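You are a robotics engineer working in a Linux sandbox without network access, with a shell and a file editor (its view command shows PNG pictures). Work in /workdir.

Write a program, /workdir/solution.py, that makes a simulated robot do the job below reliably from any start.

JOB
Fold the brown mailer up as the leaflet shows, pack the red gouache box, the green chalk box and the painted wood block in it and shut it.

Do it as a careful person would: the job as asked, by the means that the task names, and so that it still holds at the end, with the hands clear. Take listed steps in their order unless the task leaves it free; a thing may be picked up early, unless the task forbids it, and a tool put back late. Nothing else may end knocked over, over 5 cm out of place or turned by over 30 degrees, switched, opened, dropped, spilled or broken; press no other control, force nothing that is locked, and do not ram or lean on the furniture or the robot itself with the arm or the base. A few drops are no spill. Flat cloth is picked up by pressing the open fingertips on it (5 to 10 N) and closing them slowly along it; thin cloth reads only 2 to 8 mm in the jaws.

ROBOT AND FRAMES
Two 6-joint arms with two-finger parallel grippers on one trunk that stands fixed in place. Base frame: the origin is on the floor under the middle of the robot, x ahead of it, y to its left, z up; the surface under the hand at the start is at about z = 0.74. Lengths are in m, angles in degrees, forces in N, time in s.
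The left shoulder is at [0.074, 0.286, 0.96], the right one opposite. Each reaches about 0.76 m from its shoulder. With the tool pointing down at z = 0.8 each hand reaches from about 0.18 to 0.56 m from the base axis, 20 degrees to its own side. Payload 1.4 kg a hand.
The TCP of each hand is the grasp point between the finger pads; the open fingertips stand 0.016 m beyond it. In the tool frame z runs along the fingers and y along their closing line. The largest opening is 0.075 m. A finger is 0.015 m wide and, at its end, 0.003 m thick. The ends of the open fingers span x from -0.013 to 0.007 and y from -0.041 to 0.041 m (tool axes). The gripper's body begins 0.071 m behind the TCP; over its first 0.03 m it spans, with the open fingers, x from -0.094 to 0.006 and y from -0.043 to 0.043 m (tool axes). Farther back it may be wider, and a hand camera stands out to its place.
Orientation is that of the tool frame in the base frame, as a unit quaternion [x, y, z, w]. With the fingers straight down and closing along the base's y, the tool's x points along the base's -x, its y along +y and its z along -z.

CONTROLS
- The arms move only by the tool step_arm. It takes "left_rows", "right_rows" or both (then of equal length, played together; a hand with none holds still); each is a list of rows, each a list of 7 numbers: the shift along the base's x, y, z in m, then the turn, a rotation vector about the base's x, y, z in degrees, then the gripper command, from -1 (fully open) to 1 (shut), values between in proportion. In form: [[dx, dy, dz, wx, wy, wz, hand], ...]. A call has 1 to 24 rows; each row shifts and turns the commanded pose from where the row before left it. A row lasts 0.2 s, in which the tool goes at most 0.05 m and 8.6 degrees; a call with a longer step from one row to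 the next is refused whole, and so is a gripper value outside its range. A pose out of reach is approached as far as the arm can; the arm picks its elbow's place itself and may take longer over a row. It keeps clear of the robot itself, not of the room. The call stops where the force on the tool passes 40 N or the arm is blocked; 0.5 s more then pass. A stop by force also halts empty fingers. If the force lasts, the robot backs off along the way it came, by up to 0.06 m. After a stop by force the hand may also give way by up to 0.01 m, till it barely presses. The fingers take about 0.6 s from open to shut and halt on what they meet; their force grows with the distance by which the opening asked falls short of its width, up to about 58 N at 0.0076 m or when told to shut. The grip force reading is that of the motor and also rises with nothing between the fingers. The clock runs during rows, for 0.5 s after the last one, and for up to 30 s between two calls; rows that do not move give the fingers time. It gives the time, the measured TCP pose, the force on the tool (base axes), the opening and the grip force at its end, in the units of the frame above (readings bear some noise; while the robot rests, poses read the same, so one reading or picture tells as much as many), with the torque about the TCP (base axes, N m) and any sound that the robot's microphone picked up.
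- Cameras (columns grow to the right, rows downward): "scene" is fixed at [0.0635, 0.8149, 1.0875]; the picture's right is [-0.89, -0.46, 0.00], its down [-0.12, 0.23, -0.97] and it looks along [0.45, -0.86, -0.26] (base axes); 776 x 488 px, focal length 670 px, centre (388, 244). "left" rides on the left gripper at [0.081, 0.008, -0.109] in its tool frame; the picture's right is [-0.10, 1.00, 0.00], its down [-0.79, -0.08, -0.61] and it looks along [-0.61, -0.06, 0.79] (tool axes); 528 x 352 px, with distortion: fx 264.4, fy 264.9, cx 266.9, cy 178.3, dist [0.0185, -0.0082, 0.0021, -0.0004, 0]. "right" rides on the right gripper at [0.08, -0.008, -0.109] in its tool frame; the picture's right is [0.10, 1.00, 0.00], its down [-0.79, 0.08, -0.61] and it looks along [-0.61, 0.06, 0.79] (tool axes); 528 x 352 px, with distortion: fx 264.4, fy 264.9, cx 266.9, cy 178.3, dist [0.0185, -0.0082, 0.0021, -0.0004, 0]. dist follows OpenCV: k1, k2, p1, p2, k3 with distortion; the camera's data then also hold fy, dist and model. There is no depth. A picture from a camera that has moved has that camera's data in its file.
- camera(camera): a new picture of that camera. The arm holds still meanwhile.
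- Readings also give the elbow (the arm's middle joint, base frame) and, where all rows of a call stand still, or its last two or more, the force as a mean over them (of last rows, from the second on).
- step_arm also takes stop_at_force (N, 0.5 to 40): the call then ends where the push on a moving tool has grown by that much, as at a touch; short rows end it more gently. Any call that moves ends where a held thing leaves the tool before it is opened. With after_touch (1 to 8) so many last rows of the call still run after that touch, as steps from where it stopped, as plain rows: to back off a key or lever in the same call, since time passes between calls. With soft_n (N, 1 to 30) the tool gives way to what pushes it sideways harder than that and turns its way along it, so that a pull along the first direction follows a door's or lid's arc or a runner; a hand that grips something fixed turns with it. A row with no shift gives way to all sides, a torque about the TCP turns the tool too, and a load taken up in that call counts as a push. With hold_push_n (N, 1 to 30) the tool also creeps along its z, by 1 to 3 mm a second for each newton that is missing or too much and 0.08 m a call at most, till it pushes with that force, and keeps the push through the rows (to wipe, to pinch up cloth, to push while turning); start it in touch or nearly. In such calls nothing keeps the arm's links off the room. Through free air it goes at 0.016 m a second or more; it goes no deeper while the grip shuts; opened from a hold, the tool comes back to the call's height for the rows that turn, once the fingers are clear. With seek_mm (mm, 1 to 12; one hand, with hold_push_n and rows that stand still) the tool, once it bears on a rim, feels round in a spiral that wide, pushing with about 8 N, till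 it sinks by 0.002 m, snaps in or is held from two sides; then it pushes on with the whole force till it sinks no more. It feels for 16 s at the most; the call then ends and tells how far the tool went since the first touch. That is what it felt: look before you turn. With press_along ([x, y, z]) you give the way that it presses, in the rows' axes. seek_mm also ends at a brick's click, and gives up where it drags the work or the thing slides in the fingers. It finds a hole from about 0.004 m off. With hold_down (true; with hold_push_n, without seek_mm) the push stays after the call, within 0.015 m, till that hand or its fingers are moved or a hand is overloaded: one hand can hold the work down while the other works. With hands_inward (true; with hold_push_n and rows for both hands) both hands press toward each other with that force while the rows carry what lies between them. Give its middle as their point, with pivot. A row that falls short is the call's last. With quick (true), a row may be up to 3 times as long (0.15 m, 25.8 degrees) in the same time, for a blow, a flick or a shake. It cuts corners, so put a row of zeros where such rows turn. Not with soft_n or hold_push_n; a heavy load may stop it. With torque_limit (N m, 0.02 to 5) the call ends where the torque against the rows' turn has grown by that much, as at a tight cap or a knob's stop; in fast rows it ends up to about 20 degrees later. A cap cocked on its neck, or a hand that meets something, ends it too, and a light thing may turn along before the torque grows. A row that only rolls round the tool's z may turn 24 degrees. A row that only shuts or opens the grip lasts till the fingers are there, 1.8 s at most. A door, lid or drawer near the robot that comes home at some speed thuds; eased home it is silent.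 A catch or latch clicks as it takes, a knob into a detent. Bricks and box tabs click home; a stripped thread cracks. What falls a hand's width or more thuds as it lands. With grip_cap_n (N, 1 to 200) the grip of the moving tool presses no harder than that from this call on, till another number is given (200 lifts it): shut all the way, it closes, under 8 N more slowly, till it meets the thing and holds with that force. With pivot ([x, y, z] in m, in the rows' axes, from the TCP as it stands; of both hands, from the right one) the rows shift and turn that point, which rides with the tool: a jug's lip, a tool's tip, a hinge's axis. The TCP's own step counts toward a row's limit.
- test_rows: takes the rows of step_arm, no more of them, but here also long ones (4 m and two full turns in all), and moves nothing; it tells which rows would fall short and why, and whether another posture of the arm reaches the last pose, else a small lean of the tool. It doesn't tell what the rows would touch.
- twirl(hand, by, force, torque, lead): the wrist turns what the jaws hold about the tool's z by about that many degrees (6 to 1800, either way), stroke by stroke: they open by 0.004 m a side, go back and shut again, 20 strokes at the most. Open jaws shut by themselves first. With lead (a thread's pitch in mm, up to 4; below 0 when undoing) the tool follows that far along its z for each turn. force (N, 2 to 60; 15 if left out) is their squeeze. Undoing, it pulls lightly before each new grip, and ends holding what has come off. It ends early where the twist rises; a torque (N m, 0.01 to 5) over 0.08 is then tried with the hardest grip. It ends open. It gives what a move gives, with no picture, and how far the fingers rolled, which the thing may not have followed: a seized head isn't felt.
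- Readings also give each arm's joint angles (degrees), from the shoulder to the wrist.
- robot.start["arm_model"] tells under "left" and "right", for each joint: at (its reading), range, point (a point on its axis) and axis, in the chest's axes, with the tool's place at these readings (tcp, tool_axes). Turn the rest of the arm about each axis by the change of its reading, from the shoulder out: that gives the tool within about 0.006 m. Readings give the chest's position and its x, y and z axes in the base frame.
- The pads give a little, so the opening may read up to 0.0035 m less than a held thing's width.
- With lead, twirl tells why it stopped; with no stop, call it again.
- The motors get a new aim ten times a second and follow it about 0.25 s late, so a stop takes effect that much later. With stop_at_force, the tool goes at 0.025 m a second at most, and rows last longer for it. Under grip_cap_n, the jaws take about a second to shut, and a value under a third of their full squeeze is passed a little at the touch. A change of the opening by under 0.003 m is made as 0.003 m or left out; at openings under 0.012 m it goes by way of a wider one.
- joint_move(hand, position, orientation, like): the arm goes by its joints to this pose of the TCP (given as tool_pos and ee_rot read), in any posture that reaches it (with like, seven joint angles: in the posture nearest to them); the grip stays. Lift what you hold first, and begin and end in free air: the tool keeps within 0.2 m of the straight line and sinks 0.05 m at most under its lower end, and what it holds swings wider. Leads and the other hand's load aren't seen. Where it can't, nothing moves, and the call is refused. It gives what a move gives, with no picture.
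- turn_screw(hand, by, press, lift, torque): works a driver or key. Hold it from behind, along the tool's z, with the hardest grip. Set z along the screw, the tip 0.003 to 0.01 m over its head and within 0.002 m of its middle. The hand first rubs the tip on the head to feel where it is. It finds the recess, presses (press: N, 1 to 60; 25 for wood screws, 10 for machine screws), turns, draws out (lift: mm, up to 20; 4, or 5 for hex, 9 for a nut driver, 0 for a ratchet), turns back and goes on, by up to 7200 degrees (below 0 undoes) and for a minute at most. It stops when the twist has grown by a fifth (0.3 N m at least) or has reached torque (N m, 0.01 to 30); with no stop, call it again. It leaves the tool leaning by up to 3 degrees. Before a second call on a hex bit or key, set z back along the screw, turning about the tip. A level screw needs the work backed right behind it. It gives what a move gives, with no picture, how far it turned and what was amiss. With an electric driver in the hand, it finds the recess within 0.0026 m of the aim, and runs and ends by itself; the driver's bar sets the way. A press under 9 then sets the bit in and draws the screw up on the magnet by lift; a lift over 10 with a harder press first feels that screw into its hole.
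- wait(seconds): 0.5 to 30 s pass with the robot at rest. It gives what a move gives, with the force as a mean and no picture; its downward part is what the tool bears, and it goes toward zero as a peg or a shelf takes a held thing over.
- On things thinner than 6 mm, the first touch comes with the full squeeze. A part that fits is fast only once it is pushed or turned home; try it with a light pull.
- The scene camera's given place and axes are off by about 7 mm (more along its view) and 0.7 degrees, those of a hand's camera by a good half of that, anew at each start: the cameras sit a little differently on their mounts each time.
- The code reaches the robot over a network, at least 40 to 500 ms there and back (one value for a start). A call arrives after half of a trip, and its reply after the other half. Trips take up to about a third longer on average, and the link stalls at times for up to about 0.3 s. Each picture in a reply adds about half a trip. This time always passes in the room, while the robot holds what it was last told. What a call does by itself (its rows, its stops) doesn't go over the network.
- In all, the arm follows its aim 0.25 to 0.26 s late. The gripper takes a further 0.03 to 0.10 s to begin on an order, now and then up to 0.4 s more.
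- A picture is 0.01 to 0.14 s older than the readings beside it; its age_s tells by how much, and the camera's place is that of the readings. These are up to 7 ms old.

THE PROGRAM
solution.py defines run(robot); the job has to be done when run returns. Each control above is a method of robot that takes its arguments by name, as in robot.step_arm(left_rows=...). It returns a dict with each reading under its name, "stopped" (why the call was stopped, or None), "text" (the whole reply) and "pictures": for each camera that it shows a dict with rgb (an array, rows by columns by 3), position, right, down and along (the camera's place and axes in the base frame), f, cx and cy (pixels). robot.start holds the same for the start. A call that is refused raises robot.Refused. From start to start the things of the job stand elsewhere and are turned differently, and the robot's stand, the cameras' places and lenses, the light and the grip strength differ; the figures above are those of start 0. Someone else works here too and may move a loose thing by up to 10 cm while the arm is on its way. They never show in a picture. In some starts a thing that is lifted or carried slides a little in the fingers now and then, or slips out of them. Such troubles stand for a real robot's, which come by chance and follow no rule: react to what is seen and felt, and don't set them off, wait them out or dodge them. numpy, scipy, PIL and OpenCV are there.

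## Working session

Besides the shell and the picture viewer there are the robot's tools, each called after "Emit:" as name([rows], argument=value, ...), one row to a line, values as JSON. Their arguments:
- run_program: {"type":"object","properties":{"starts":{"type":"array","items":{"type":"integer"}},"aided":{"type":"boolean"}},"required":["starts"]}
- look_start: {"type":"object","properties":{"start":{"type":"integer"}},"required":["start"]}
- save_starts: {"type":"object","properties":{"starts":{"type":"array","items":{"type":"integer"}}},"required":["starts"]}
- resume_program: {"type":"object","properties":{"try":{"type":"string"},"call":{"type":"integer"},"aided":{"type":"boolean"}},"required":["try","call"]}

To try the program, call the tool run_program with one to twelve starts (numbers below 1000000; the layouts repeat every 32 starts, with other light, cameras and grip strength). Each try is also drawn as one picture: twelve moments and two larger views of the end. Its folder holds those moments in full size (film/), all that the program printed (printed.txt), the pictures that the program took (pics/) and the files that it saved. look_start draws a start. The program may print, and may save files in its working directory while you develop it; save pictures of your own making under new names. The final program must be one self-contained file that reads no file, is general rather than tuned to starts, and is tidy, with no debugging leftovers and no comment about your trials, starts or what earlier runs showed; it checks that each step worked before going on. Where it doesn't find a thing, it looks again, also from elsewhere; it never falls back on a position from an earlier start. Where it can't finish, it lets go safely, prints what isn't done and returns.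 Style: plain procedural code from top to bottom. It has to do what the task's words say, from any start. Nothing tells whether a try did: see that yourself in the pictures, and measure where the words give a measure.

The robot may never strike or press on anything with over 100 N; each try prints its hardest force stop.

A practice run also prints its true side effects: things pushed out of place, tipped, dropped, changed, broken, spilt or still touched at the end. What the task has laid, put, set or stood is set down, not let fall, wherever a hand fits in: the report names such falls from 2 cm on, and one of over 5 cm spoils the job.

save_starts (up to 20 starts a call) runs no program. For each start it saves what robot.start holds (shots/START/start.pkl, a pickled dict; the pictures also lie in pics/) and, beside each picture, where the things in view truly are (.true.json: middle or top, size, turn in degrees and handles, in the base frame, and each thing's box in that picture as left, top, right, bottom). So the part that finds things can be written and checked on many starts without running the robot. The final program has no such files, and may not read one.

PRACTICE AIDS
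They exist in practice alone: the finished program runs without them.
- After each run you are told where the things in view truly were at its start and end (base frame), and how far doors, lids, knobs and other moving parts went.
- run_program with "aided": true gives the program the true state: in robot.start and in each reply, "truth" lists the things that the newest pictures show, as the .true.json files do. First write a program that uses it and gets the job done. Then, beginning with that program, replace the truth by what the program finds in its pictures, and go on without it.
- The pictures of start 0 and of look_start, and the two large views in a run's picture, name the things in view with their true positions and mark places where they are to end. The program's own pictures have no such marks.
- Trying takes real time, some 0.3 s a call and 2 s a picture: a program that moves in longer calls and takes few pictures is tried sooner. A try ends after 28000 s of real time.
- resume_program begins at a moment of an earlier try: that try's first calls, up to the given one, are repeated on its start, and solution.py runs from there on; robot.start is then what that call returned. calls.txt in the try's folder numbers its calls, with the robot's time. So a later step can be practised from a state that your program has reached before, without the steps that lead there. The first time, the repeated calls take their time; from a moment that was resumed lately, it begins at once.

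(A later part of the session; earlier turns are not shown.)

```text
truly, at the end (base frame, m): brown mailer middle [0.389, -0.009, 0.741], turned -89.0 degrees; red gouache box middle [0.241, -0.254, 0.748], turned -80.0 degrees; brown mailer inside top [0.393, -0.009, 0.743], turned -89.0 degrees; green chalk box middle [0.407, -0.365, 0.748], turned -2.0 degrees; painted wood block middle [0.315, 0.423, 0.748], turned 130.0 degrees; brown mailer right inner wall middle [0.391, -0.193, 0.771], turned to 58.9 degrees (shut 90.0, open 0.0); brown mailer right lid wing middle [0.449, -0.113, 0.865], turned to 1.3 degrees (shut 90.0, open 0.0); brown mailer right front ear middle [0.359, -0.102, 0.774], turned to 77.7 degrees (shut 90.0, open 0.0); brown mailer right wall top middle [0.391, -0.172, 0.742], turned to -0.1 degrees (shut 90.0, open 0.0); brown mailer left wall top middle [0.388, 0.079, 0.811], turned to 85.3 degrees (shut 90.0, open 0.0); brown mailer left lid wing middle [0.448, 0.097, 0.865], turned to -1.3 degrees (shut 90.0, open 0.0); brown mailer right outer wall middle [0.39, -0.134, 0.742], turned to 0.0 degrees (shut 90.0, open 0.0); brown mailer right back ear middle [0.423, -0.104, 0.775], turned to 71.5 degrees (shut 90.0, open 0.0); brown mailer left outer wall middle [0.388, 0.082, 0.776], turned to 89.6 degrees (shut 90.0, open 0.0); brown mailer left inner wall middle [0.388, 0.075, 0.777], turned to 94.1 degrees (shut 90.0, open 0.0); brown mailer left back ear middle [0.42, 0.079, 0.775], turned to 90.0 degrees (shut 90.0, open 0.0)
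truly, parts that move: brown mailer left outer wall turns from 90 (shut) to 0 (open) degrees: -0 at the start, -0 to 93.3 on the way, 89.6 at the end; brown mailer left wall top turns from 90 (shut) to 0 (open) degrees: 0 at the start, 0 to 86.4 on the way, 85.3 at the end; brown mailer left back ear turns from 90 (shut) to 0 (open) degrees: 0 at the start, -15.7 to 166.7 on the way, 90 at the end; brown mailer left inner wall turns from 90 (shut) to 0 (open) degrees: 0 at the start, 0 to 128 on the way, 94.1 at the end; brown mailer right wall top turns from 90 (shut) to 0 (open) degrees: 0 at the start, -1.5 to 13 on the way, -0.1 at the end; brown mailer right outer wall turns from 90 (shut) to 0 (open) degrees: -0 at the start, -0 to 10.9 on the way, 0 at the end; brown mailer right inner wall turns from 90 (shut) to 0 (open) degrees: 0 at the start, 0 to 67.3 on the way, 58.9 at the end; brown mailer left front ear turns from 90 (shut) to 0 (open) degrees: -0 at the start, -8.5 to 169.7 on the way, 90 at the end

start 19: the program ran to its end; ended at 863 s after 399 calls; force stops 0; side effects: none; picture: runs/062_start19/film.png
truly, at the start (base frame, m): brown mailer middle [0.408, 0.02, 0.741], turned -92.0 degrees; red gouache box middle [0.306, -0.337, 0.748], turned -98.0 degrees; brown mailer inside top [0.412, 0.02, 0.743], turned -92.0 degrees; green chalk box middle [0.552, -0.372, 0.748], turned -66.0 degrees; painted wood block middle [0.466, 0.36, 0.748], turned -122.0 degrees; brown mailer right inner wall middle [0.4, -0.18, 0.741], turned to 0.0 degrees (shut 90.0, open 0.0); brown mailer right wall top middle [0.402, -0.143, 0.741], turned to 0.0 degrees (shut 90.0, open 0.0); brown mailer right outer wall middle [0.403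, -0.105, 0.741], turned to -0.0 degrees (shut 90.0, open 0.0); brown mailer right front ear middle [0.314, -0.089, 0.741], turned to -0.0 degrees (shut 90.0, open 0.0); brown mailer left front ear middle [0.323, 0.136, 0.741], turned to -0.0 degrees (shut 90.0, open 0.0); brown mailer right back ear middle [0.493, -0.096, 0.741], turned to 0.0 degrees (shut 90.0, open 0.0); brown mailer front wall middle [0.318, 0.024, 0.741], turned to 0.0 degrees (shut 90.0, open 0.0); brown mailer left outer wall middle [0.413, 0.146, 0.741], turned to -0.0 degrees (shut 90.0, open 0.0); brown mailer left wall top middle [0.414, 0.183, 0.741], turned to 0.0 degrees (shut 90.0, open 0.0); brown mailer left inner wall middle [0.416, 0.221, 0.741], turned to 0.0 degrees (shut 90.0, open 0.0); brown mailer right lid wing middle [0.584, -0.092, 0.741], turned to 0.0 degrees (shut 90.0, open 0.0)
truly, at the end (base frame, m): brown mailer middle [0.402, 0.002, 0.741], turned -87.0 degrees; red gouache box middle [0.415, 0.002, 0.751], turned -176.0 degrees; brown mailer inside top [0.406, 0.002, 0.743], turned -87.0 degrees; green chalk box middle [0.407, 0.003, 0.768], turned 4.0 degrees; painted wood block middle [0.466, 0.36, 0.748], turned -122.0 degrees; brown mailer left lid wing middle [0.453, 0.11, 0.865], turned to 1.4 degrees (shut 90.0, open 0.0); brown mailer right lid wing middle [0.463, -0.1, 0.865], turned to 0.3 degrees (shut 90.0, open 0.0); brown mailer left wall top middle [0.398, 0.09, 0.811], turned to 87.8 degrees (shut 90.0, open 0.0); brown mailer right wall top middle [0.406, -0.086, 0.81], turned to 93.3 degrees (shut 90.0, open 0.0); brown mailer left outer wall middle [0.398, 0.093, 0.776], turned to 89.6 degrees (shut 90.0, open 0.0); brown mailer left front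 ear middle [0.367, 0.088, 0.775], turned to 89.5 degrees (shut 90.0, open 0.0); brown mailer right front ear middle [0.375, -0.087, 0.775], turned to 89.5 degrees (shut 90.0, open 0.0); brown mailer right outer wall middle [0.406, -0.089, 0.776], turned to 89.6 degrees (shut 90.0, open 0.0); brown mailer left inner wall middle [0.399, 0.086, 0.777], turned to 91.6 degrees (shut 90.0, open 0.0); brown mailer right inner wall middle [0.406, -0.082, 0.776], turned to 86.1 degrees (shut 90.0, open 0.0); brown mailer tuck flap middle [0.457, 0.005, 0.951], turned to 2.7 degrees (shut 90.0, open 0.0)
truly, parts that move: brown mailer right inner wall turns from 90 (shut) to 0 (open) degrees: 0 at the start, 0 to 131.1 on the way, 86.1 at the end; brown mailer right wall top turns from 90 (shut) to 0 (open) degrees: 0 at the start, -1.6 to 93.3 on the way, 93.3 at the end; brown mailer right outer wall turns from 90 (shut) to 0 (open) degrees: -0 at the start, -0 to 90.4 on the way, 89.6 at the end; brown mailer right front ear turns from 90 (shut) to 0 (open) degrees: -0 at the start, -6.2 to 169.2 on the way, 89.5 at the end; brown mailer left front ear turns from 90 (shut) to 0 (open) degrees: -0 at the start, -6.2 to 170.3 on the way, 89.5 at the end; brown mailer right back ear turns from 90 (shut) to 0 (open) degrees: 0 at the start, -11.8 to 151.4 on the way, 89.5 at the end; brown mailer front wall turns from 90 (shut) to 0 (open) degrees: 0 at the start, 0 to 138.1 on the way, 89.5 at the end; brown mailer left outer wall turns from 90 (shut) to 0 (open) degrees: -0 at the start, -0 to 94 on the way, 89.6 at the end

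start 20: the program ran to its end; ended at 634 s after 253 calls; force stops 0; side effects: none; picture: runs/062_start20/film.png
truly, at the start (base frame, m): brown mailer middle [0.437, -0.085, 0.741], turned -70.0 degrees; red gouache box middle [0.35, -0.359, 0.748], turned 59.0 degrees; brown mailer inside top [0.441, -0.084, 0.743], turned -70.0 degrees; green chalk box middle [0.529, -0.394, 0.748], turned -30.0 degrees; painted wood block middle [0.481, 0.25, 0.748], turned 129.0 degrees; brown mailer left inner wall middle [0.368, 0.103, 0.741], turned to 0.0 degrees (shut 90.0, open 0.0); brown mailer left wall top middle [0.38, 0.068, 0.741], turned to 0.0 degrees (shut 90.0, open 0.0); brown mailer right front ear middle [0.392, -0.222, 0.741], turned to -0.0 degrees (shut 90.0, open 0.0); brown mailer left outer wall middle [0.394, 0.032, 0.741], turned to -0.0 degrees (shut 90.0, open 0.0); brown mailer left front ear middle [0.314, -0.011, 0.741], turned to -0.0 degrees (shut 90.0, open 0.0); brown mailer front wall middle [0.352, -0.117, 0.741], turned to 0.0 degrees (shut 90.0, open 0.0); brown mailer right outer wall middle [0.481, -0.203, 0.741], turned to -0.0 degrees (shut 90.0, open 0.0); brown mailer left back ear middle [0.482, 0.051, 0.741], turned to 0.0 degrees (shut 90.0, open 0.0); brown mailer right wall top middle [0.494, -0.239, 0.741], turned to 0.0 degrees (shut 90.0, open 0.0); brown mailer right inner wall middle [0.507, -0.274, 0.741], turned to 0.0 degrees (shut 90.0, open 0.0); brown mailer back wall middle [0.523, -0.054, 0.741], turned to -0.0 degrees (shut 90.0, open 0.0)
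truly, at the end (base frame, m): brown mailer middle [0.387, 0.0, 0.741], turned -91.0 degrees; red gouache box middle [0.35, -0.359, 0.748], turned 59.0 degrees; brown mailer inside top [0.391, 0.0, 0.743], turned -91.0 degrees; green chalk box middle [0.529, -0.394, 0.748], turned -30.0 degrees; painted wood block middle [0.405, 0.368, 0.748], turned -179.0 degrees; brown mailer left lid wing middle [0.443, 0.104, 0.865], turned to 1.4 degrees (shut 90.0, open 0.0); brown mailer right lid wing middle [0.439, -0.106, 0.865], turned to 1.4 degrees (shut 90.0, open 0.0); brown mailer right inner wall middle [0.383, -0.201, 0.742], turned to 0.0 degrees (shut 90.0, open 0.0); brown mailer left wall top middle [0.389, 0.087, 0.811], turned to 81.0 degrees (shut 90.0, open 0.0); brown mailer right wall top middle [0.383, -0.164, 0.742], turned to 0.1 degrees (shut 90.0, open 0.0); brown mailer right front ear middle [0.353, -0.09, 0.775], turned to 83.1 degrees (shut 90.0, open 0.0); brown mailer left outer wall middle [0.389, 0.091, 0.776], turned to 89.7 degrees (shut 90.0, open 0.0); brown mailer left front ear middle [0.357, 0.088, 0.775], turned to 89.5 degrees (shut 90.0, open 0.0); brown mailer right outer wall middle [0.384, -0.126, 0.742], turned to 0.2 degrees (shut 90.0, open 0.0); brown mailer left inner wall middle [0.389, 0.084, 0.778], turned to 98.4 degrees (shut 90.0, open 0.0); brown mailer right back ear middle [0.416, -0.089, 0.774], turned to 88.2 degrees (shut 90.0, open 0.0)
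truly, parts that move: brown mailer left inner wall turns from 90 (shut) to 0 (open) degrees: 0 at the start, -0.2 to 129.1 on the way, 98.4 at the end; brown mailer left wall top turns from 90 (shut) to 0 (open) degrees: 0 at the start, -1.5 to 81 on the way, 81 at the end; brown mailer right front ear turns from 90 (shut) to 0 (open) degrees: -0 at the start, -9 to 172 on the way, 83.1 at the end; brown mailer left outer wall turns from 90 (shut) to 0 (open) degrees: -0 at the start, -0.1 to 91.8 on the way, 89.7 at the end; brown mailer left front ear turns from 90 (shut) to 0 (open) degrees: -0 at the start, -9 to 172 on the way, 89.5 at the end; brown mailer front wall turns from 90 (shut) to 0 (open) degrees: 0 at the start, 0 to 139.4 on the way, 83.7 at the end; brown mailer right outer wall turns from 90 (shut) to 0 (open) degrees: -0 at the start, -0 to 3.2 on the way, 0.2 at the end; brown mailer left back ear turns from 90 (shut) to 0 (open) degrees: 0 at the start, -4.1 to 154.5 on the way, 90 at the end

start 21: the program ran to its end; ended at 734 s after 349 calls; force stops 0; side effects: none; picture: runs/062_start21/film.png
truly, at the start (base frame, m): brown mailer middle [0.332, 0.041, 0.741], turned -87.0 degrees; red gouache box middle [0.261, -0.343, 0.748], turned 9.0 degrees; brown mailer inside top [0.336, 0.042, 0.743], turned -87.0 degrees; green chalk box middle [0.43, -0.35, 0.748], turned -45.0 degrees; painted wood block middle [0.371, 0.339, 0.748], turned -80.0 degrees; brown mailer front wall middle [0.241, 0.037, 0.741], turned to 0.0 degrees (shut 90.0, open 0.0); brown mailer left front ear middle [0.236, 0.149, 0.741], turned to -0.0 degrees (shut 90.0, open 0.0); brown mailer left outer wall middle [0.325, 0.167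, 0.741], turned to -0.0 degrees (shut 90.0, open 0.0); brown mailer right inner wall middle [0.342, -0.159, 0.741], turned to 0.0 degrees (shut 90.0, open 0.0); brown mailer right wall top middle [0.34, -0.122, 0.741], turned to 0.0 degrees (shut 90.0, open 0.0); brown mailer right front ear middle [0.248, -0.076, 0.741], turned to -0.0 degrees (shut 90.0, open 0.0); brown mailer left wall top middle [0.323, 0.204, 0.741], turned to 0.0 degrees (shut 90.0, open 0.0); brown mailer back wall middle [0.423, 0.046, 0.741], turned to -0.0 degrees (shut 90.0, open 0.0); brown mailer right outer wall middle [0.338, -0.084, 0.741], turned to -0.0 degrees (shut 90.0, open 0.0); brown mailer left back ear middle [0.415, 0.158, 0.741], turned to 0.0 degrees (shut 90.0, open 0.0); brown mailer left inner wall middle [0.321, 0.242, 0.741], turned to 0.0 degrees (shut 90.0, open 0.0)
truly, at the end (base frame, m): brown mailer middle [0.397, -0.005, 0.741], turned -86.0 degrees; red gouache box middle [0.261, -0.343, 0.748], turned 9.0 degrees; brown mailer inside top [0.401, -0.005, 0.743], turned -86.0 degrees; green chalk box middle [0.43, -0.35, 0.748], turned -45.0 degrees; painted wood block middle [0.371, 0.339, 0.748], turned -80.0 degrees; brown mailer left lid wing middle [0.447, 0.104, 0.865], turned to 1.3 degrees (shut 90.0, open 0.0); brown mailer left wall top middle [0.391, 0.083, 0.811], turned to 86.6 degrees (shut 90.0, open 0.0); brown mailer right wall top middle [0.403, -0.092, 0.81], turned to 94.4 degrees (shut 90.0, open 0.0); brown mailer right front ear middle [0.372, -0.094, 0.774], turned to 89.5 degrees (shut 90.0, open 0.0); brown mailer left outer wall middle [0.391, 0.086, 0.776], turned to 89.6 degrees (shut 90.0, open 0.0); brown mailer right outer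 wall middle [0.404, -0.096, 0.776], turned to 89.6 degrees (shut 90.0, open 0.0); brown mailer right lid wing middle [0.462, -0.106, 0.865], turned to 1.3 degrees (shut 90.0, open 0.0); brown mailer left inner wall middle [0.392, 0.079, 0.777], turned to 92.8 degrees (shut 90.0, open 0.0); brown mailer right inner wall middle [0.403, -0.089, 0.776], turned to 85.0 degrees (shut 90.0, open 0.0); brown mailer left back ear middle [0.423, 0.085, 0.775], turned to 89.5 degrees (shut 90.0, open 0.0); brown mailer right back ear middle [0.435, -0.09, 0.775], turned to 89.5 degrees (shut 90.0, open 0.0)
truly, parts that move: brown mailer front wall turns from 90 (shut) to 0 (open) degrees: 0 at the start, 0 to 136.3 on the way, 90.4 at the end; brown mailer left front ear turns from 90 (shut) to 0 (open) degrees: -0 at the start, -3.3 to 171.5 on the way, 89.5 at the end; brown mailer left outer wall turns from 90 (shut) to 0 (open) degrees: -0 at the start, -0 to 93.5 on the way, 89.6 at the end; brown mailer right inner wall turns from 90 (shut) to 0 (open) degrees: 0 at the start, 0 to 106.6 on the way, 85 at the end; brown mailer right wall top turns from 90 (shut) to 0 (open) degrees: 0 at the start, -1.5 to 99.1 on the way, 94.4 at the end; brown mailer right front ear turns from 90 (shut) to 0 (open) degrees: -0 at the start, -3.3 to 169.3 on the way, 89.5 at the end; brown mailer left wall top turns from 90 (shut) to 0 (open) degrees: 0 at the start, -1.6 to 87.6 on the way, 86.6 at the end; brown mailer back wall turns from 90 (shut) to 0 (open) degrees: -0 at the start, -0 to 141.5 on the way, 89.3 at the end

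start 22: the program ran to its end; ended at 919 s after 453 calls; force stops 0; side effects: none; picture: runs/062_start22/film.png
truly, at the start (base frame, m): brown mailer middle [0.5, 0.079, 0.741], turned -136.0 degrees; red gouache box middle [0.36, -0.296, 0.748], turned 22.0 degrees; brown mailer inside top [0.503, 0.076, 0.743], turned -136.0 degrees; green chalk box middle [0.593, -0.301, 0.748], turned -74.0 degrees; painted wood block middle [0.478, 0.335, 0.748], turned -82.0 degrees; brown mailer front wall middle [0.437, 0.144, 0.741], turned to 0.0 degrees (shut 90.0, open 0.0); brown mailer right front ear middle [0.357, 0.065, 0.741], turned to -0.0 degrees (shut 90.0, open 0.0); brown mailer left front ear middle [0.518, 0.222, 0.741], turned to -0.0 degrees (shut 90.0, open 0.0); brown mailer right outer wall middle [0.41, -0.008, 0.741], turned to -0.0 degrees (shut 90.0, open 0.0); brown mailer right wall top middle [0.382, -0.035, 0.741], turned to 0.0 degrees (shut 90.0, open 0.0); brown mailer right inner wall middle [0.356, -0.06, 0.741], turned to 0.0 degrees (shut 90.0, open 0.0); brown mailer left outer wall middle [0.59, 0.166, 0.741], turned to -0.0 degrees (shut 90.0, open 0.0); brown mailer back wall middle [0.563, 0.014, 0.741], turned to -0.0 degrees (shut 90.0, open 0.0); brown mailer left wall top middle [0.617, 0.193, 0.741], turned to 0.0 degrees (shut 90.0, open 0.0); brown mailer right back ear middle [0.481, -0.064, 0.741], turned to 0.0 degrees (shut 90.0, open 0.0); brown mailer left inner wall middle [0.644, 0.219, 0.741], turned to 0.0 degrees (shut 90.0, open 0.0)
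truly, at the end (base frame, m): brown mailer middle [0.391, -0.003, 0.741], turned -90.0 degrees; red gouache box middle [0.393, -0.005, 0.751], turned 2.0 degrees; brown mailer inside top [0.395, -0.003, 0.743], turned -90.0 degrees; green chalk box middle [0.383, -0.002, 0.768], turned 2.0 degrees; painted wood block middle [0.409, 0.369, 0.748], turned 1.0 degrees; brown mailer left lid wing middle [0.448, 0.103, 0.865], turned to 1.3 degrees (shut 90.0, open 0.0); brown mailer right lid wing middle [0.45, -0.108, 0.865], turned to 1.4 degrees (shut 90.0, open 0.0); brown mailer left wall top middle [0.39, 0.085, 0.81], turned to 91.4 degrees (shut 90.0, open 0.0); brown mailer right wall top middle [0.392, -0.091, 0.81], turned to 91.4 degrees (shut 90.0, open 0.0); brown mailer left outer wall middle [0.39, 0.088, 0.776], turned to 89.6 degrees (shut 90.0, open 0.0); brown mailer right outer wall middle [0.392, -0.094, 0.776], turned to 89.6 degrees (shut 90.0, open 0.0); brown mailer right front ear middle [0.361, -0.091, 0.775], turned to 89.5 degrees (shut 90.0, open 0.0); brown mailer left inner wall middle [0.39, 0.081, 0.776], turned to 88.0 degrees (shut 90.0, open 0.0); brown mailer right inner wall middle [0.392, -0.087, 0.776], turned to 88.0 degrees (shut 90.0, open 0.0); brown mailer left back ear middle [0.422, 0.085, 0.775], turned to 89.5 degrees (shut 90.0, open 0.0); brown mailer right back ear middle [0.423, -0.09, 0.775], turned to 89.5 degrees (shut 90.0, open 0.0)
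truly, parts that move: brown mailer front wall turns from 90 (shut) to 0 (open) degrees: 0 at the start, 0 to 139.1 on the way, 90.2 at the end; brown mailer right front ear turns from 90 (shut) to 0 (open) degrees: -0 at the start, -8.4 to 169.7 on the way, 89.5 at the end; brown mailer left front ear turns from 90 (shut) to 0 (open) degrees: -0 at the start, -8.4 to 172 on the way, 89.5 at the end; brown mailer right outer wall turns from 90 (shut) to 0 (open) degrees: -0 at the start, -0 to 90.4 on the way, 89.6 at the end; brown mailer right wall top turns from 90 (shut) to 0 (open) degrees: 0 at the start, -0.7 to 98 on the way, 91.4 at the end; brown mailer right inner wall turns from 90 (shut) to 0 (open) degrees: 0 at the start, -0.1 to 109.9 on the way, 88 at the end; brown mailer left outer wall turns from 90 (shut) to 0 (open) degrees: -0 at the start, -0 to 93.6 on the way, 89.6 at the end; brown mailer back wall turns from 90 (shut) to 0 (open) degrees: -0 at the start, -0 to 140.3 on the way, 89.4 at the end

start 23: the program ran to its end; ended at 321 s after 143 calls; force stops 0; side effects: none; picture: runs/062_start23/film.png
truly, at the start (base frame, m): brown mailer middle [0.32, 0.168, 0.741], turned -131.0 degrees; red gouache box middle [0.222, -0.162, 0.748], turned -136.0 degrees; brown mailer inside top [0.323, 0.165, 0.743], turned -131.0 degrees; green chalk box middle [0.351, -0.154, 0.748], turned -6.0 degrees; painted wood block middle [0.287, 0.491, 0.748], turned -59.0 degrees; brown mailer right back ear middle [0.315, 0.024, 0.741], turned to 0.0 degrees (shut 90.0, open 0.0); brown mailer right wall top middle [0.214, 0.044, 0.741], turned to 0.0 degrees (shut 90.0, open 0.0); brown mailer right outer wall middle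 [0.239, 0.073, 0.741], turned to -0.0 degrees (shut 90.0, open 0.0); brown mailer right inner wall middle [0.19, 0.016, 0.741], turned to 0.0 degrees (shut 90.0, open 0.0); brown mailer right lid wing middle [0.388, -0.03, 0.741], turned to 0.0 degrees (shut 90.0, open 0.0); brown mailer left front ear middle [0.326, 0.312, 0.741], turned to -0.0 degrees (shut 90.0, open 0.0); brown mailer front wall middle [0.252, 0.227, 0.741], turned to 0.0 degrees (shut 90.0, open 0.0); brown mailer back wall middle [0.39, 0.108, 0.741], turned to -0.0 degrees (shut 90.0, open 0.0); brown mailer left outer wall middle [0.402, 0.263, 0.741], turned to -0.0 degrees (shut 90.0, open 0.0); brown mailer right front ear middle [0.179, 0.141, 0.741], turned to -0.0 degrees (shut 90.0, open 0.0); brown mailer left wall top middle [0.427, 0.292, 0.741], turned to 0.0 degrees (shut 90.0, open 0.0)
truly, at the end (base frame, m): brown mailer middle [0.401, 0.091, 0.742], turned -176.0 degrees; red gouache box middle [0.38, -0.364, 0.748], turned -180.0 degrees; brown mailer inside top [0.401, 0.087, 0.743], turned -176.0 degrees; green chalk box middle [0.397, -0.48, 0.748], turned 1.0 degrees; painted wood block middle [0.287, 0.491, 0.748], turned -59.0 degrees; brown mailer front wall middle [0.396, 0.173, 0.764], turned to 40.2 degrees (shut 90.0, open 0.0); brown mailer right front ear middle [0.283, 0.165, 0.763], turned to -0.0 degrees (shut 90.0, open 0.0); brown mailer tuck flap middle [0.418, -0.175, 0.742], turned to 0.0 degrees (shut 90.0, open 0.0); brown mailer left front ear middle [0.508, 0.179, 0.763], turned to 0.0 degrees (shut 90.0, open 0.0); yellow cloth middle [0.526, -0.427, 0.759], its own corners [[0.468, -0.4, 0.741], [0.5, -0.51, 0.741], [0.561, -0.518, 0.741],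 [0.619, -0.313, 0.741]], 27% lying open; brown mailer right lid wing middle [0.308, -0.096, 0.742], turned to 0.0 degrees (shut 90.0, open 0.0); brown mailer lid middle [0.413, -0.09, 0.742], turned to -0.0 degrees (shut 90.0, open 0.0); brown mailer right outer wall middle [0.276, 0.082, 0.742], turned to -0.0 degrees (shut 90.0, open 0.0); brown mailer right wall top middle [0.238, 0.08, 0.742], turned to 0.0 degrees (shut 90.0, open 0.0); brown mailer right inner wall middle [0.201, 0.078, 0.742], turned to -0.0 degrees (shut 90.0, open 0.0); brown mailer left outer wall middle [0.526, 0.099, 0.742], turned to 0.0 degrees (shut 90.0, open 0.0)
truly, parts that move: brown mailer right back ear turns from 90 (shut) to 0 (open) degrees: 0 at the start, 0 to 0 on the way, 0 at the end; brown mailer right wall top turns from 90 (shut) to 0 (open) degrees: 0 at the start, 0 to 0 on the way, 0 at the end; brown mailer right outer wall turns from 90 (shut) to 0 (open) degrees: -0 at the start, -0 to 0.1 on the way, -0 at the end; brown mailer right inner wall turns from 90 (shut) to 0 (open) degrees: 0 at the start, 0 to 0 on the way, -0 at the end; brown mailer right lid wing turns from 90 (shut) to 0 (open) degrees: 0 at the start, 0 to 0 on the way, 0 at the end; brown mailer left front ear turns from 90 (shut) to 0 (open) degrees: -0 at the start, -0 to -0 on the way, 0 at the end; brown mailer front wall turns from 90 (shut) to 0 (open) degrees: 0 at the start, 0 to 83.9 on the way, 40.2 at the end; brown mailer back wall turns from 90 (shut) to 0 (open) degrees: -0 at the start, -0 to -0 on the way, -0 at the end

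start 24: the program ran to its end; ended at 637 s after 268 calls; force stops 2, the hardest at 43 N; side effects: none; picture: runs/062_start24/film.png
truly, at the start (base frame, m): brown mailer middle [0.423, 0.075, 0.741], turned -122.0 degrees; red gouache box middle [0.396, -0.319, 0.748], turned 3.0 degrees; brown mailer inside top [0.426, 0.073, 0.743], turned -122.0 degrees; green chalk box middle [0.546, -0.266, 0.748], turned 116.0 degrees; painted wood block middle [0.459, 0.414, 0.748], turned 106.0 degrees; brown mailer right inner wall middle [0.317, -0.096, 0.741], turned to 0.0 degrees (shut 90.0, open 0.0); brown mailer right wall top middle [0.337, -0.064, 0.741], turned to 0.0 degrees (shut 90.0, open 0.0); brown mailer right outer wall middle [0.357, -0.032, 0.741], turned to -0.0 degrees (shut 90.0, open 0.0); brown mailer right back ear middle [0.44, -0.068, 0.741], turned to 0.0 degrees (shut 90.0, open 0.0); brown mailer right front ear middle [0.287, 0.026, 0.741], turned to -0.0 degrees (shut 90.0, open 0.0); brown mailer front wall middle [0.346, 0.123, 0.741], turned to 0.0 degrees (shut 90.0, open 0.0); brown mailer right lid wing middle [0.521, -0.11, 0.741], turned to 0.0 degrees (shut 90.0, open 0.0); brown mailer left front ear middle [0.406, 0.218, 0.741], turned to -0.0 degrees (shut 90.0, open 0.0); brown mailer back wall middle [0.5, 0.027, 0.741], turned to -0.0 degrees (shut 90.0, open 0.0); brown mailer left outer wall middle [0.489, 0.181, 0.741], turned to -0.0 degrees (shut 90.0, open 0.0); brown mailer left wall top middle [0.509, 0.214, 0.741], turned to 0.0 degrees (shut 90.0, open 0.0)
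truly, at the end (base frame, m): brown mailer middle [0.39, -0.017, 0.741], turned -85.0 degrees; red gouache box middle [0.398, -0.36, 0.748], turned 1.0 degrees; brown mailer inside top [0.394, -0.017, 0.743], turned -85.0 degrees; green chalk box middle [0.546, -0.266, 0.748], turned 116.0 degrees; painted wood block middle [0.459, 0.414, 0.748], turned 106.0 degrees; brown mailer right lid wing middle [0.453, -0.117, 0.865], turned to 1.4 degrees (shut 90.0, open 0.0); brown mailer right inner wall middle [0.408, -0.217, 0.742], turned to 0.0 degrees (shut 90.0, open 0.0); brown mailer left lid wing middle [0.435, 0.092, 0.865], turned to -1.4 degrees (shut 90.0, open 0.0); brown mailer right wall top middle [0.405, -0.18, 0.742], turned to 0.2 degrees (shut 90.0, open 0.0); brown mailer left wall top middle [0.382, 0.07, 0.811], turned to 89.8 degrees (shut 90.0, open 0.0); brown mailer right front ear middle [0.366, -0.108, 0.775], turned to 87.9 degrees (shut 90.0, open 0.0); brown mailer left front ear middle [0.35, 0.067, 0.775], turned to 89.5 degrees (shut 90.0, open 0.0); brown mailer right outer wall middle [0.401, -0.142, 0.742], turned to 0.2 degrees (shut 90.0, open 0.0); brown mailer left outer wall middle [0.382, 0.073, 0.776], turned to 89.6 degrees (shut 90.0, open 0.0); brown mailer left inner wall middle [0.382, 0.066, 0.777], turned to 89.6 degrees (shut 90.0, open 0.0); brown mailer right back ear middle [0.429, -0.102, 0.774], turned to 88.9 degrees (shut 90.0, open 0.0)
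truly, parts that move: brown mailer right inner wall turns from 90 (shut) to 0 (open) degrees: 0 at the start, 0 to 0 on the way, 0 at the end; brown mailer right wall top turns from 90 (shut) to 0 (open) degrees: 0 at the start, 0 to 0.2 on the way, 0.2 at the end; brown mailer right outer wall turns from 90 (shut) to 0 (open) degrees: -0 at the start, -0 to 2.8 on the way, 0.2 at the end; brown mailer right back ear turns from 90 (shut) to 0 (open) degrees: 0 at the start, -5.2 to 153.1 on the way, 88.9 at the end; brown mailer right front ear turns from 90 (shut) to 0 (open) degrees: -0 at the start, -8 to 171.6 on the way, 87.9 at the end; brown mailer front wall turns from 90 (shut) to 0 (open) degrees: 0 at the start, 0 to 138.9 on the way, 84.3 at the end; brown mailer right lid wing turns from 90 (shut) to 0 (open) degrees: 0 at the start, -0.1 to 8.2 on the way, 1.4 at the end; brown mailer left front ear turns from 90 (shut) to 0 (open) degrees: -0 at the start, -8 to 172 on the way, 89.5 at the end
```

```bash
cd /workdir
for n in 12 13 14 16 17 18 19 20 21 22 23 24; do echo "--- $n: $(grep MARK runs/062_start$n/printed.txt | awk '{printf "%s:%s ", $2,$6}')"; grep -E "Trying|Trouble|WRONG|Error" runs/062_start$n/printed.txt | cut -c1-130; done
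```

```text
--- 12: survey:60 cleared:72 turn:190 edge:245 back:346 front:394 box:427 ears+1:532 ears-1:626 side+1:781 side-1:923 red:959 gre:996 pai:1038 tuck:1098 wing+1:1170 wing-1:1240 shut:1303 
         agree 1049/1 lid 96/91 tuck 114/88 err[-1.8 -0.4 -0.1]  WRONG tuck
--- 13: survey:54 cleared:107 turn:156 edge:217 back:349 front:394 box:427 ears+1:544 ears-1:638 side+1:790 side-1:962 red:1014 gre:1050 pai:1084 failed:1325 
         agree 787/1 outer+1 90/90 inner+1 12/85 err[-1.4  0.9  0.2]  WRONG inner+1
    raise Trouble(what)
motion.Trouble: folding the tuck
--- 14: survey:58 cleared:107 turn:176 edge:248 back:355 front:396 box:427 ears+1:521 ears-1:607 side+1:781 side-1:909 red:944 failed:1068 
Trying again: the green chalk box was not found
Trying again: the green chalk box was not found
Trying again: the green chalk box was not found
    raise Trouble(what)
motion.Trouble: packing the green chalk box
--- 16: survey:44 cleared:96 turn:167 edge:223 back:352 front:396 box:428 ears+1:523 ears-1:613 side+1:948 side-1:1080 red:1114 failed:1240 
Trying again: the green chalk box was not found
Trying again: the green chalk box was not found
Trying again: the green chalk box was not found
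    raise Trouble(what)
motion.Trouble: packing the green chalk box
--- 17: survey:52 cleared:107 turn:152 edge:204 back:307 front:351 box:387 ears+1:496 ears-1:581 side+1:694 side-1:813 red:853 gre:889 pai:931 tuck:993 wing+1:1054 wing-1:1144 shut:1210 
--- 18: survey:67 cleared:110 turn:184 edge:242 back:371 front:418 box:447 ears+1:561 ears-1:654 side+1:798 failed:1015 
         agree 810/1 outer-1 96/90 inner-1 78/102 err[-1.5  2.5 -0.6]  WRONG inner-1
         agree 640/1 outer+1 -3/? inner+1 6/32 err[-2.5  0.8 -1. ]  WRONG inner+1
         agree 659/1 outer+1 1/? inner+1 -4/32 err[-1.8  1.7 -0.8]  WRONG inner+1
    raise Trouble(what)
motion.Trouble: locking the right side
--- 19: survey:58 cleared:68 turn:167 edge:227 back:335 front:382 box:415 ears+1:527 ears-1:621 side+1:749 side-1:894 red:958 failed:1096 
Trying again: the green chalk box was not found
Trying again: the green chalk box was not found
Trying again: the green chalk box was not found
    raise Trouble(what)
motion.Trouble: packing the green chalk box
--- 20: survey:76 cleared:112 turn:196 edge:259 back:373 front:422 box:455 ears+1:558 ears-1:656 failed:844 
    raise Trouble(what)
motion.Trouble: locking the left side
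--- 21: survey:38 cleared:47 turn:131 edge:185 back:284 front:331 box:362 ears+1:457 ears-1:544 side+1:719 failed:1019 
Trying again: the edge of a flap could not be lifted
         agree 758/1 outer+1 -5/? inner+1 -8/15 err[-1.6  2.6 -0.8]  WRONG inner+1
    raise Trouble(what)
motion.Trouble: locking the right side
--- 22: survey:67 cleared:123 turn:277 edge:336 back:464 front:503 box:532 ears+1:633 ears-1:724 side+1:848 side-1:1006 red:1045 failed:1176 
         agree 684/1 outer+1 92/90 inner+1 54/88 err[-9.1  0.   0.1]  WRONG inner+1
Trying again: the green chalk box was not found
Trying again: the green chalk box was not found
Trying again: the green chalk box was not found
    raise Trouble(what)
motion.Trouble: packing the green chalk box
--- 23: survey:62 cleared:129 turn:175 failed:451 
Trying again: the edge of a flap could not be lifted
Trying again: the edge of a flap could not be lifted
Trying again: the edge of a flap could not be lifted
Trying again: the edge of a flap could not be lifted
    raise Trouble(what)
motion.Trouble: lifting the front wall's edge
--- 24: survey:53 cleared:85 turn:156 edge:216 back:325 front:373 box:407 ears+1:514 ears-1:612 failed:888 
Trying again: a move was cut short: stopped in row 8 (left hand): the force on the tool passed its limit at 43 N (the readings are
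    raise Trouble(what)
motion.Trouble: locking the left side
```

```bash
cd /workdir; cat > seg <<'E'
#!/bin/bash
# seg run start first [last] : part of a log
grep -v '^$' runs/$1_start$2/printed.txt | sed -n "/== $3/,/MARK \(${4:-$3}\|failed\)/p" | cut -c1-${W:-150}
E
chmod +x seg; ./seg 062 23 edge | head -24; ./seg 062 13 tuck | head -32; grep -h "score.*from box" runs/062_start*/printed.txt | cut -c1-120
```

```text
== edge
 82 143 press  l e(-1,-4,0) w1 F(-4,12,8) g61
 84 149 top    l e(-5,-19,-12) w3 F(-4,2,0) g60 F=19
 86 156 press  l e(-1,-10,0) w2 F(-3,10,7) g61 F=16
 87 160 top    l e(1,-51,-9) w10 F(-4,5,1) g60 F=84
 89 167 press  l e(-1,-24,2) w4 F(-4,7,2) g60 F=35
 89 167 top    l e(-1,-24,2) w4 F(-4,7,2) g60
 91 174 press  l e(0,-31,3) w6 F(-2,6,7) g60 F=40
 91 174 top    l e(0,-31,3) w6 F(-2,6,7) g60
Trying again: the edge of a flap could not be lifted
100 198 press  l e(-1,-29,2) w5 F(-3,7,7) g60 F=38
100 198 top    l e(-1,-29,2) w5 F(-3,7,7) g60
102 205 press  l e(-1,-23,2) w4 F(-3,5,0) g60 F=33
102 205 top    l e(-1,-23,2) w4 F(-3,5,0) g60
104 212 press  l e(-1,-34,3) w6 F(-3,4,1) g60 F=43
104 212 top    l e(-1,-34,3) w6 F(-3,4,1) g60
106 218 press  l e(0,-32,3) w6 F(-2,8,8) g60 F=41
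106 218 top    l e(0,-32,3) w6 F(-2,8,8) g60
Trying again: the edge of a flap could not be lifted
115 242 press  l e(0,-28,2) w5 F(-3,7,8) g60 F=36 box(2,1,1)
115 242 top    l e(0,-28,2) w5 F(-3,7,8) g60
117 249 press  l e(-1,-27,2) w5 F(-2,5,3) g60
117 249 top    l e(-1,-27,2) w5 F(-2,5,3) g60
119 256 press  l e(-2,-34,3) w6 F(-2,4,6) g60 F=41
== tuck
359 829 look  
         agree 914/1 tuck 7/6 err[-0.5  0.8  0.3] 
361 839 clamp  r e(-2,-2,-3) w1 F(-1,1,3) g3 B=90 box(0,1,-3)
363 847 swept  l e(-8,11,-25) w6 F(0,1,1) g0 Lid=1 T=75 box(1,5,-3)
364 849 dwelt  l e(-1,11,-21) w5 F(0,0,1) g0 T=62
366 854 free   l e(-1,2,-1) w1 F(-2,-2,-1) g0 T=47
373 860 look   box(1,-1,0)
         agree 967/1 tuck 49/47 err[-1.1  1.3  0. ] 
376 871 clamp  r e(-3,-2,-7) w1 F(-1,2,4) g3 Lid=-1 box(-1,2,-3)
378 878 swept  l e(-3,12,-22) w6 F(-1,1,1) g0 T=62
379 880 dwelt  l e(0,11,-19) w5 F(1,2,2) g0
381 887 free   l e(2,2,0) w0 F(-2,-2,0) g0 T=47
388 892 look   box(1,-1,0)
         agree 978/1 tuck 48/47 err[-0.5  0.6 -0.1] 
390 902 front  l e(-3,4,-4) w1 F(-1,1,6) g3
392 908 centred l e(4,2,1) w1 F(-1,-1,-2) g16 T=50 box(0,1,0)
399 912 look   box(0,0,0)
         agree 969/1 tuck 51/50 err[-0.5  0.4  0.2] 
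401 922 clamp  r e(-3,-1,-6) w1 F(-1,2,4) g3 rW=2 box(-2,2,-2)
403 930 swept  l e(-1,12,-21) w5 F(0,1,1) g0 T=62
404 932 dwelt  l e(2,12,-18) w5 F(0,0,2) g0
406 938 free   l e(0,1,-1) w0 F(-3,-2,0) g0 rW=-1 T=47 box(1,3,-4)
413 943 look   box(1,-1,0)
         agree 974/1 tuck 48/47 err[-0.9  1.   0. ] 
415 954 clamp  r e(-3,-1,-5) w1 F(0,2,5) g3 rW=2 box(0,2,-3)
417 961 swept  l e(0,12,-18) w5 F(0,0,1) g0 T=62
418 963 dwelt  l e(3,11,-15) w4 F(1,1,2) g0
420 969 free   l e(-1,2,-1) w1 F(-3,-2,-1) g0 rW=0 T=47 box(3,3,-4)
Traceback (most recent call last):
  File "/workdir/devrun.py", line 82, in guarded
    try: f()
```

```bash
cd /workdir; for n in 12 13 14 16 17 18 19 20 21 22 23 24; do echo "--- $n"; grep -v '^$' runs/062_start$n/printed.txt | awk '/== /{s=$2} / (press|top) /{printf "%s %s %s %s %s", s,$3,$5,$6,$7; if($3=="top"){for(i=9;i<=NF;i++) if($i ~ /^(F|T|lI|rI)=/) printf " %s",$i; printf "\n"} else printf " | "}' | head -9; done
```

```text
--- 12
edge press e(-3,-4,-2) w1 F(-2,10,8) | edge top e(2,-21,-13) w4 F(-4,3,0) F=15
edge press e(-2,-7,-2) w1 F(-3,12,8) | edge top e(-3,-2,-10) w1 F(-4,6,2) F=74
back press e(-2,-4,-3) w1 F(-5,12,7) | back top e(-3,-16,-8) w3 F(-5,3,1) T=18
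side+1 press e(-7,1,-4) w2 F(-4,11,10) | side+1 top e(-2,-12,-8) w3 F(-2,2,0) lI=8
side+1 press e(-9,-5,-3) w2 F(-5,9,8) | side+1 top e(-4,-3,-6) w1 F(-2,3,2) lI=66
side-1 press e(-8,-3,-4) w1 F(-3,10,4) | side-1 top e(17,-66,2) w15 F(-1,1,1)
side-1 press e(-10,-7,-3) w2 F(-3,10,6) | side-1 top e(-1,-3,-5) w1 F(-2,4,2) rI=65
--- 13
edge press e(-2,-5,0) w1 F(-4,11,10) | edge top e(3,-22,-12) w5 F(-4,2,1) F=14
edge press e(-2,-9,0) w1 F(-5,10,8) | edge top e(-2,-6,-10) w2 F(-4,5,1) F=76
back press e(-2,-6,-4) w1 F(-3,11,7) | back top e(3,-21,-12) w4 F(-3,3,0) T=13
back press e(-2,-10,-4) w1 F(-3,10,6) | back top e(-3,-5,-10) w2 F(-4,6,0) T=76
side+1 press e(-3,11,-2) w3 F(-4,11,12) | side+1 top e(-2,7,-4) w1 F(-2,5,1) lI=51
side-1 press e(-9,-5,-5) w2 F(-1,10,3) | side-1 top e(18,-68,3) w15 F(-2,1,1)
side-1 press e(-9,-8,-5) w2 F(-1,11,4) | side-1 top e(0,-11,-7) w2 F(-1,2,0) rI=12
--- 14
edge press e(-4,-4,-2) w1 F(-2,12,6) | edge top e(2,-62,-8) w11 F(-4,3,1)
edge press e(-4,-8,-1) w1 F(-4,11,6) | edge top e(-2,-22,-14) w4 F(-3,2,1) F=16
edge press e(-5,-12,-1) w2 F(-1,9,6) | edge top e(-6,-2,-12) w2 F(-5,7,1) F=68
back press e(0,10,-4) w3 F(0,12,12) | back top e(-4,-7,-6) w1 F(-1,1,0) T=22
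side+1 press e(-5,-5,-2) w1 F(-5,10,7) | side+1 top e(-2,-12,-8) w2 F(-2,2,0) lI=10
side+1 press e(-5,-7,-2) w1 F(-3,9,6) | side+1 top e(-5,-3,-6) w1 F(-1,3,1) lI=69
side-1 press e(-5,-5,-1) w1 F(-5,11,9) | side-1 top e(-1,3,-2) w1 F(-1,5,3) rI=60
--- 16
edge press e(-6,-4,-4) w1 F(-3,10,7) | edge top e(1,-23,-13) w5 F(-4,4,0) F=15
edge press e(-5,-8,-3) w1 F(-2,10,6) | edge top e(-5,-3,-11) w2 F(-4,7,2) F=74
back press e(-3,-4,-2) w1 F(-1,9,10) | back top e(2,-22,-10) w5 F(-2,1,0) T=8
back press e(-1,-9,-1) w2 F(-2,11,8) | back top e(-1,-2,-5) w1 F(-2,4,0) T=71
side+1 press e(-7,-6,-1) w2 F(-3,10,8) | side+1 top e(-1,-8,-5) w2 F(-2,2,0) lI=16
side-1 press e(-6,-5,-3) w1 F(-3,10,7) | side-1 top e(0,-10,-7) w2 F(-1,2,0) rI=14
--- 17
edge press e(-4,-5,-2) w1 F(-3,11,5) | edge top e(2,-22,-13) w5 F(-4,5,0) F=16
edge press e(-3,-8,-2) w1 F(-2,10,6) | edge top e(-2,-3,-11) w2 F(-4,7,1) F=72
back press e(-2,9,-2) w3 F(-1,13,12) | back top e(-2,10,-6) w2 F(-1,3,0) T=43
side+1 press e(-4,7,-1) w2 F(-4,13,13) | side+1 top e(-6,6,-3) w2 F(-2,6,3) lI=56
side-1 press e(-5,-5,-2) w1 F(-5,10,9) | side-1 top e(-4,5,-2) w1 F(-2,4,3) rI=58
--- 18
edge press e(-1,-3,1) w1 F(-5,12,8) | edge top e(1,-22,-12) w5 F(-3,3,1) F=11
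edge press e(-1,-7,2) w2 F(-5,11,9) | edge top e(-1,-1,-8) w1 F(-3,5,1) F=72
back press e(-1,-6,-4) w1 F(-4,10,6) | back top e(-9,-16,-11) w3 F(-3,4,0) T=18
back press e(-1,-11,-4) w2 F(-2,11,6) | back top e(-1,-6,-10) w2 F(-2,6,0) T=76
side+1 press e(-2,-1,-1) w1 F(-4,10,12) | side+1 top e(-1,2,-4) w1 F(-2,4,2) lI=57
side-1 press e(-11,-5,-5) w2 F(-3,8,6) | side-1 top e(-2,-12,-7) w3 F(-1,2,-1) rI=4
side-1 press e(-10,-3,-6) w2 F(-2,9,5) | side-1 top e(-1,-2,-4) w0 F(-2,4,0) rI=67
--- 19
edge press e(-1,-6,-2) w1 F(-4,12,7) | edge top e(1,-24,-12) w5 F(-3,3,1) F=16
edge press e(-1,-10,-2) w1 F(-4,10,7) | edge top e(-3,-7,-11) w2 F(-3,7,2) F=76
back press e(-1,-8,-3) w1 F(-3,10,8) | back top e(-4,-17,-9) w3 F(-4,3,0) T=18
side+1 press e(-4,-6,-2) w1 F(-3,9,8) | side+1 top e(-3,-9,-7) w2 F(-2,2,1) lI=14
side-1 press e(-9,-6,-5) w2 F(-2,8,2) | side-1 top e(16,-63,1) w15 F(-3,2,1)
side-1 press e(-9,-9,-4) w2 F(-2,9,1) | side-1 top e(0,-10,-6) w2 F(-1,2,1) rI=16
--- 20
edge press e(-4,-4,-1) w1 F(-3,12,6) | edge top e(-7,-21,-10) w3 F(-4,3,1) F=20
edge press e(-3,-9,0) w1 F(-4,11,6) | edge top e(-4,-7,-12) w2 F(-4,6,0) F=78
back press e(-2,8,-5) w3 F(-1,11,12) | back top e(-2,9,-5) w2 F(-2,6,2) T=55
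side+1 press e(-5,-5,-4) w1 F(-3,9,5) | side+1 top e(-1,-13,-8) w3 F(-2,1,0)
side+1 press e(-6,-5,-4) w1 F(-3,9,6) | side+1 top e(0,-14,-8) w3 F(-2,2,0) lI=7
side+1 press e(-5,3,-5) w2 F(-2,11,9) | side+1 top e(-3,0,-5) w1 F(-2,5,2) lI=64
--- 21
edge press e(-3,-6,-3) w1 F(-3,11,6) | edge top e(2,-26,-12) w5 F(-4,3,1) F=12
edge press e(-4,-8,-3) w1 F(-4,10,6) | edge top e(-5,-3,-10) w2 F(-5,6,1) F=73
back press e(-4,4,-3) w2 F(-1,11,13) | back top e(-6,-15,-6) w2 F(-2,2,0) T=23
side+1 press e(-10,6,-4) w2 F(-3,12,10) | side+1 top e(-4,-13,-8) w3 F(-1,3,1) lI=4
side+1 press e(-10,2,-4) w2 F(-5,12,10) | side+1 top e(-9,6,-5) w2 F(-2,4,4) lI=55
side-1 press e(-9,-5,-4) w2 F(-2,10,4) | side-1 top e(16,-68,3) w15 F(-3,2,1)
side-1 press e(-9,-9,-3) w2 F(-4,8,4) | side-1 top e(18,-69,3) w15 F(-2,1,1)
side-1 press e(-7,-9,-4) w2 F(-4,10,6) | side-1 top e(18,-69,3) w15 F(-3,1,0)
side-1 press e(-6,-41,4) w8 F(-2,0,1) | side-1 top e(-6,-41,4) w8 F(-2,0,1)
--- 22
edge press e(0,-7,-2) w1 F(-4,12,7) | edge top e(3,-22,-13) w4 F(-4,3,0) F=16
edge press e(0,-12,-1) w1 F(-4,10,6) | edge top e(0,-8,-12) w2 F(-3,5,0) F=76
back press e(-3,-9,-1) w2 F(-4,10,8) | back top e(0,-23,-14) w5 F(-3,2,1) T=6
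back press e(-3,-11,-1) w3 F(-4,10,8) | back top e(-3,1,-8) w1 F(-3,6,2) T=62
side+1 press e(-2,8,-3) w3 F(-5,12,13) | side+1 top e(-1,6,-4) w1 F(-2,4,3) lI=51
side-1 press e(-8,-6,-4) w2 F(-2,9,3) | side-1 top e(19,-66,3) w15 F(-2,1,0)
side-1 press e(-9,-12,-3) w3 F(-3,8,3) | side-1 top e(-2,-11,-7) w3 F(-1,2,0) rI=10
--- 23
edge press e(-1,-4,0) w1 F(-4,12,8) | edge top e(-5,-19,-12) w3 F(-4,2,0) F=19
edge press e(-1,-10,0) w2 F(-3,10,7) | edge top e(1,-51,-9) w10 F(-4,5,1) F=84
edge press e(-1,-24,2) w4 F(-4,7,2) | edge top e(-1,-24,2) w4 F(-4,7,2)
edge press e(0,-31,3) w6 F(-2,6,7) | edge top e(0,-31,3) w6 F(-2,6,7)
edge press e(-1,-29,2) w5 F(-3,7,7) | edge top e(-1,-29,2) w5 F(-3,7,7)
edge press e(-1,-23,2) w4 F(-3,5,0) | edge top e(-1,-23,2) w4 F(-3,5,0)
edge press e(-1,-34,3) w6 F(-3,4,1) | edge top e(-1,-34,3) w6 F(-3,4,1)
edge press e(0,-32,3) w6 F(-2,8,8) | edge top e(0,-32,3) w6 F(-2,8,8)
edge press e(0,-28,2) w5 F(-3,7,8) | edge top e(0,-28,2) w5 F(-3,7,8)
--- 24
edge press e(-1,-4,-2) w1 F(-4,11,7) | edge top e(1,-21,-13) w4 F(-4,2,0) F=14
edge press e(-1,-8,-1) w1 F(-2,10,8) | edge top e(-3,-5,-10) w2 F(-5,5,0) F=76
back press e(-2,-5,-2) w1 F(-4,10,8) | back top e(-3,-16,-9) w3 F(-5,4,2) T=19
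side+1 press e(-7,-5,-2) w1 F(-2,11,4) | side+1 top e(4,-39,0) w8 F(-2,-1,0)
side+1 press e(-8,-8,-2) w1 F(-3,10,5) | side+1 top e(-5,-14,-7) w3 F(-1,3,0) lI=6
side+1 press e(-8,-5,-2) w1 F(-2,11,7) | side+1 top e(-8,-1,-4) w1 F(-1,4,2) lI=65
```

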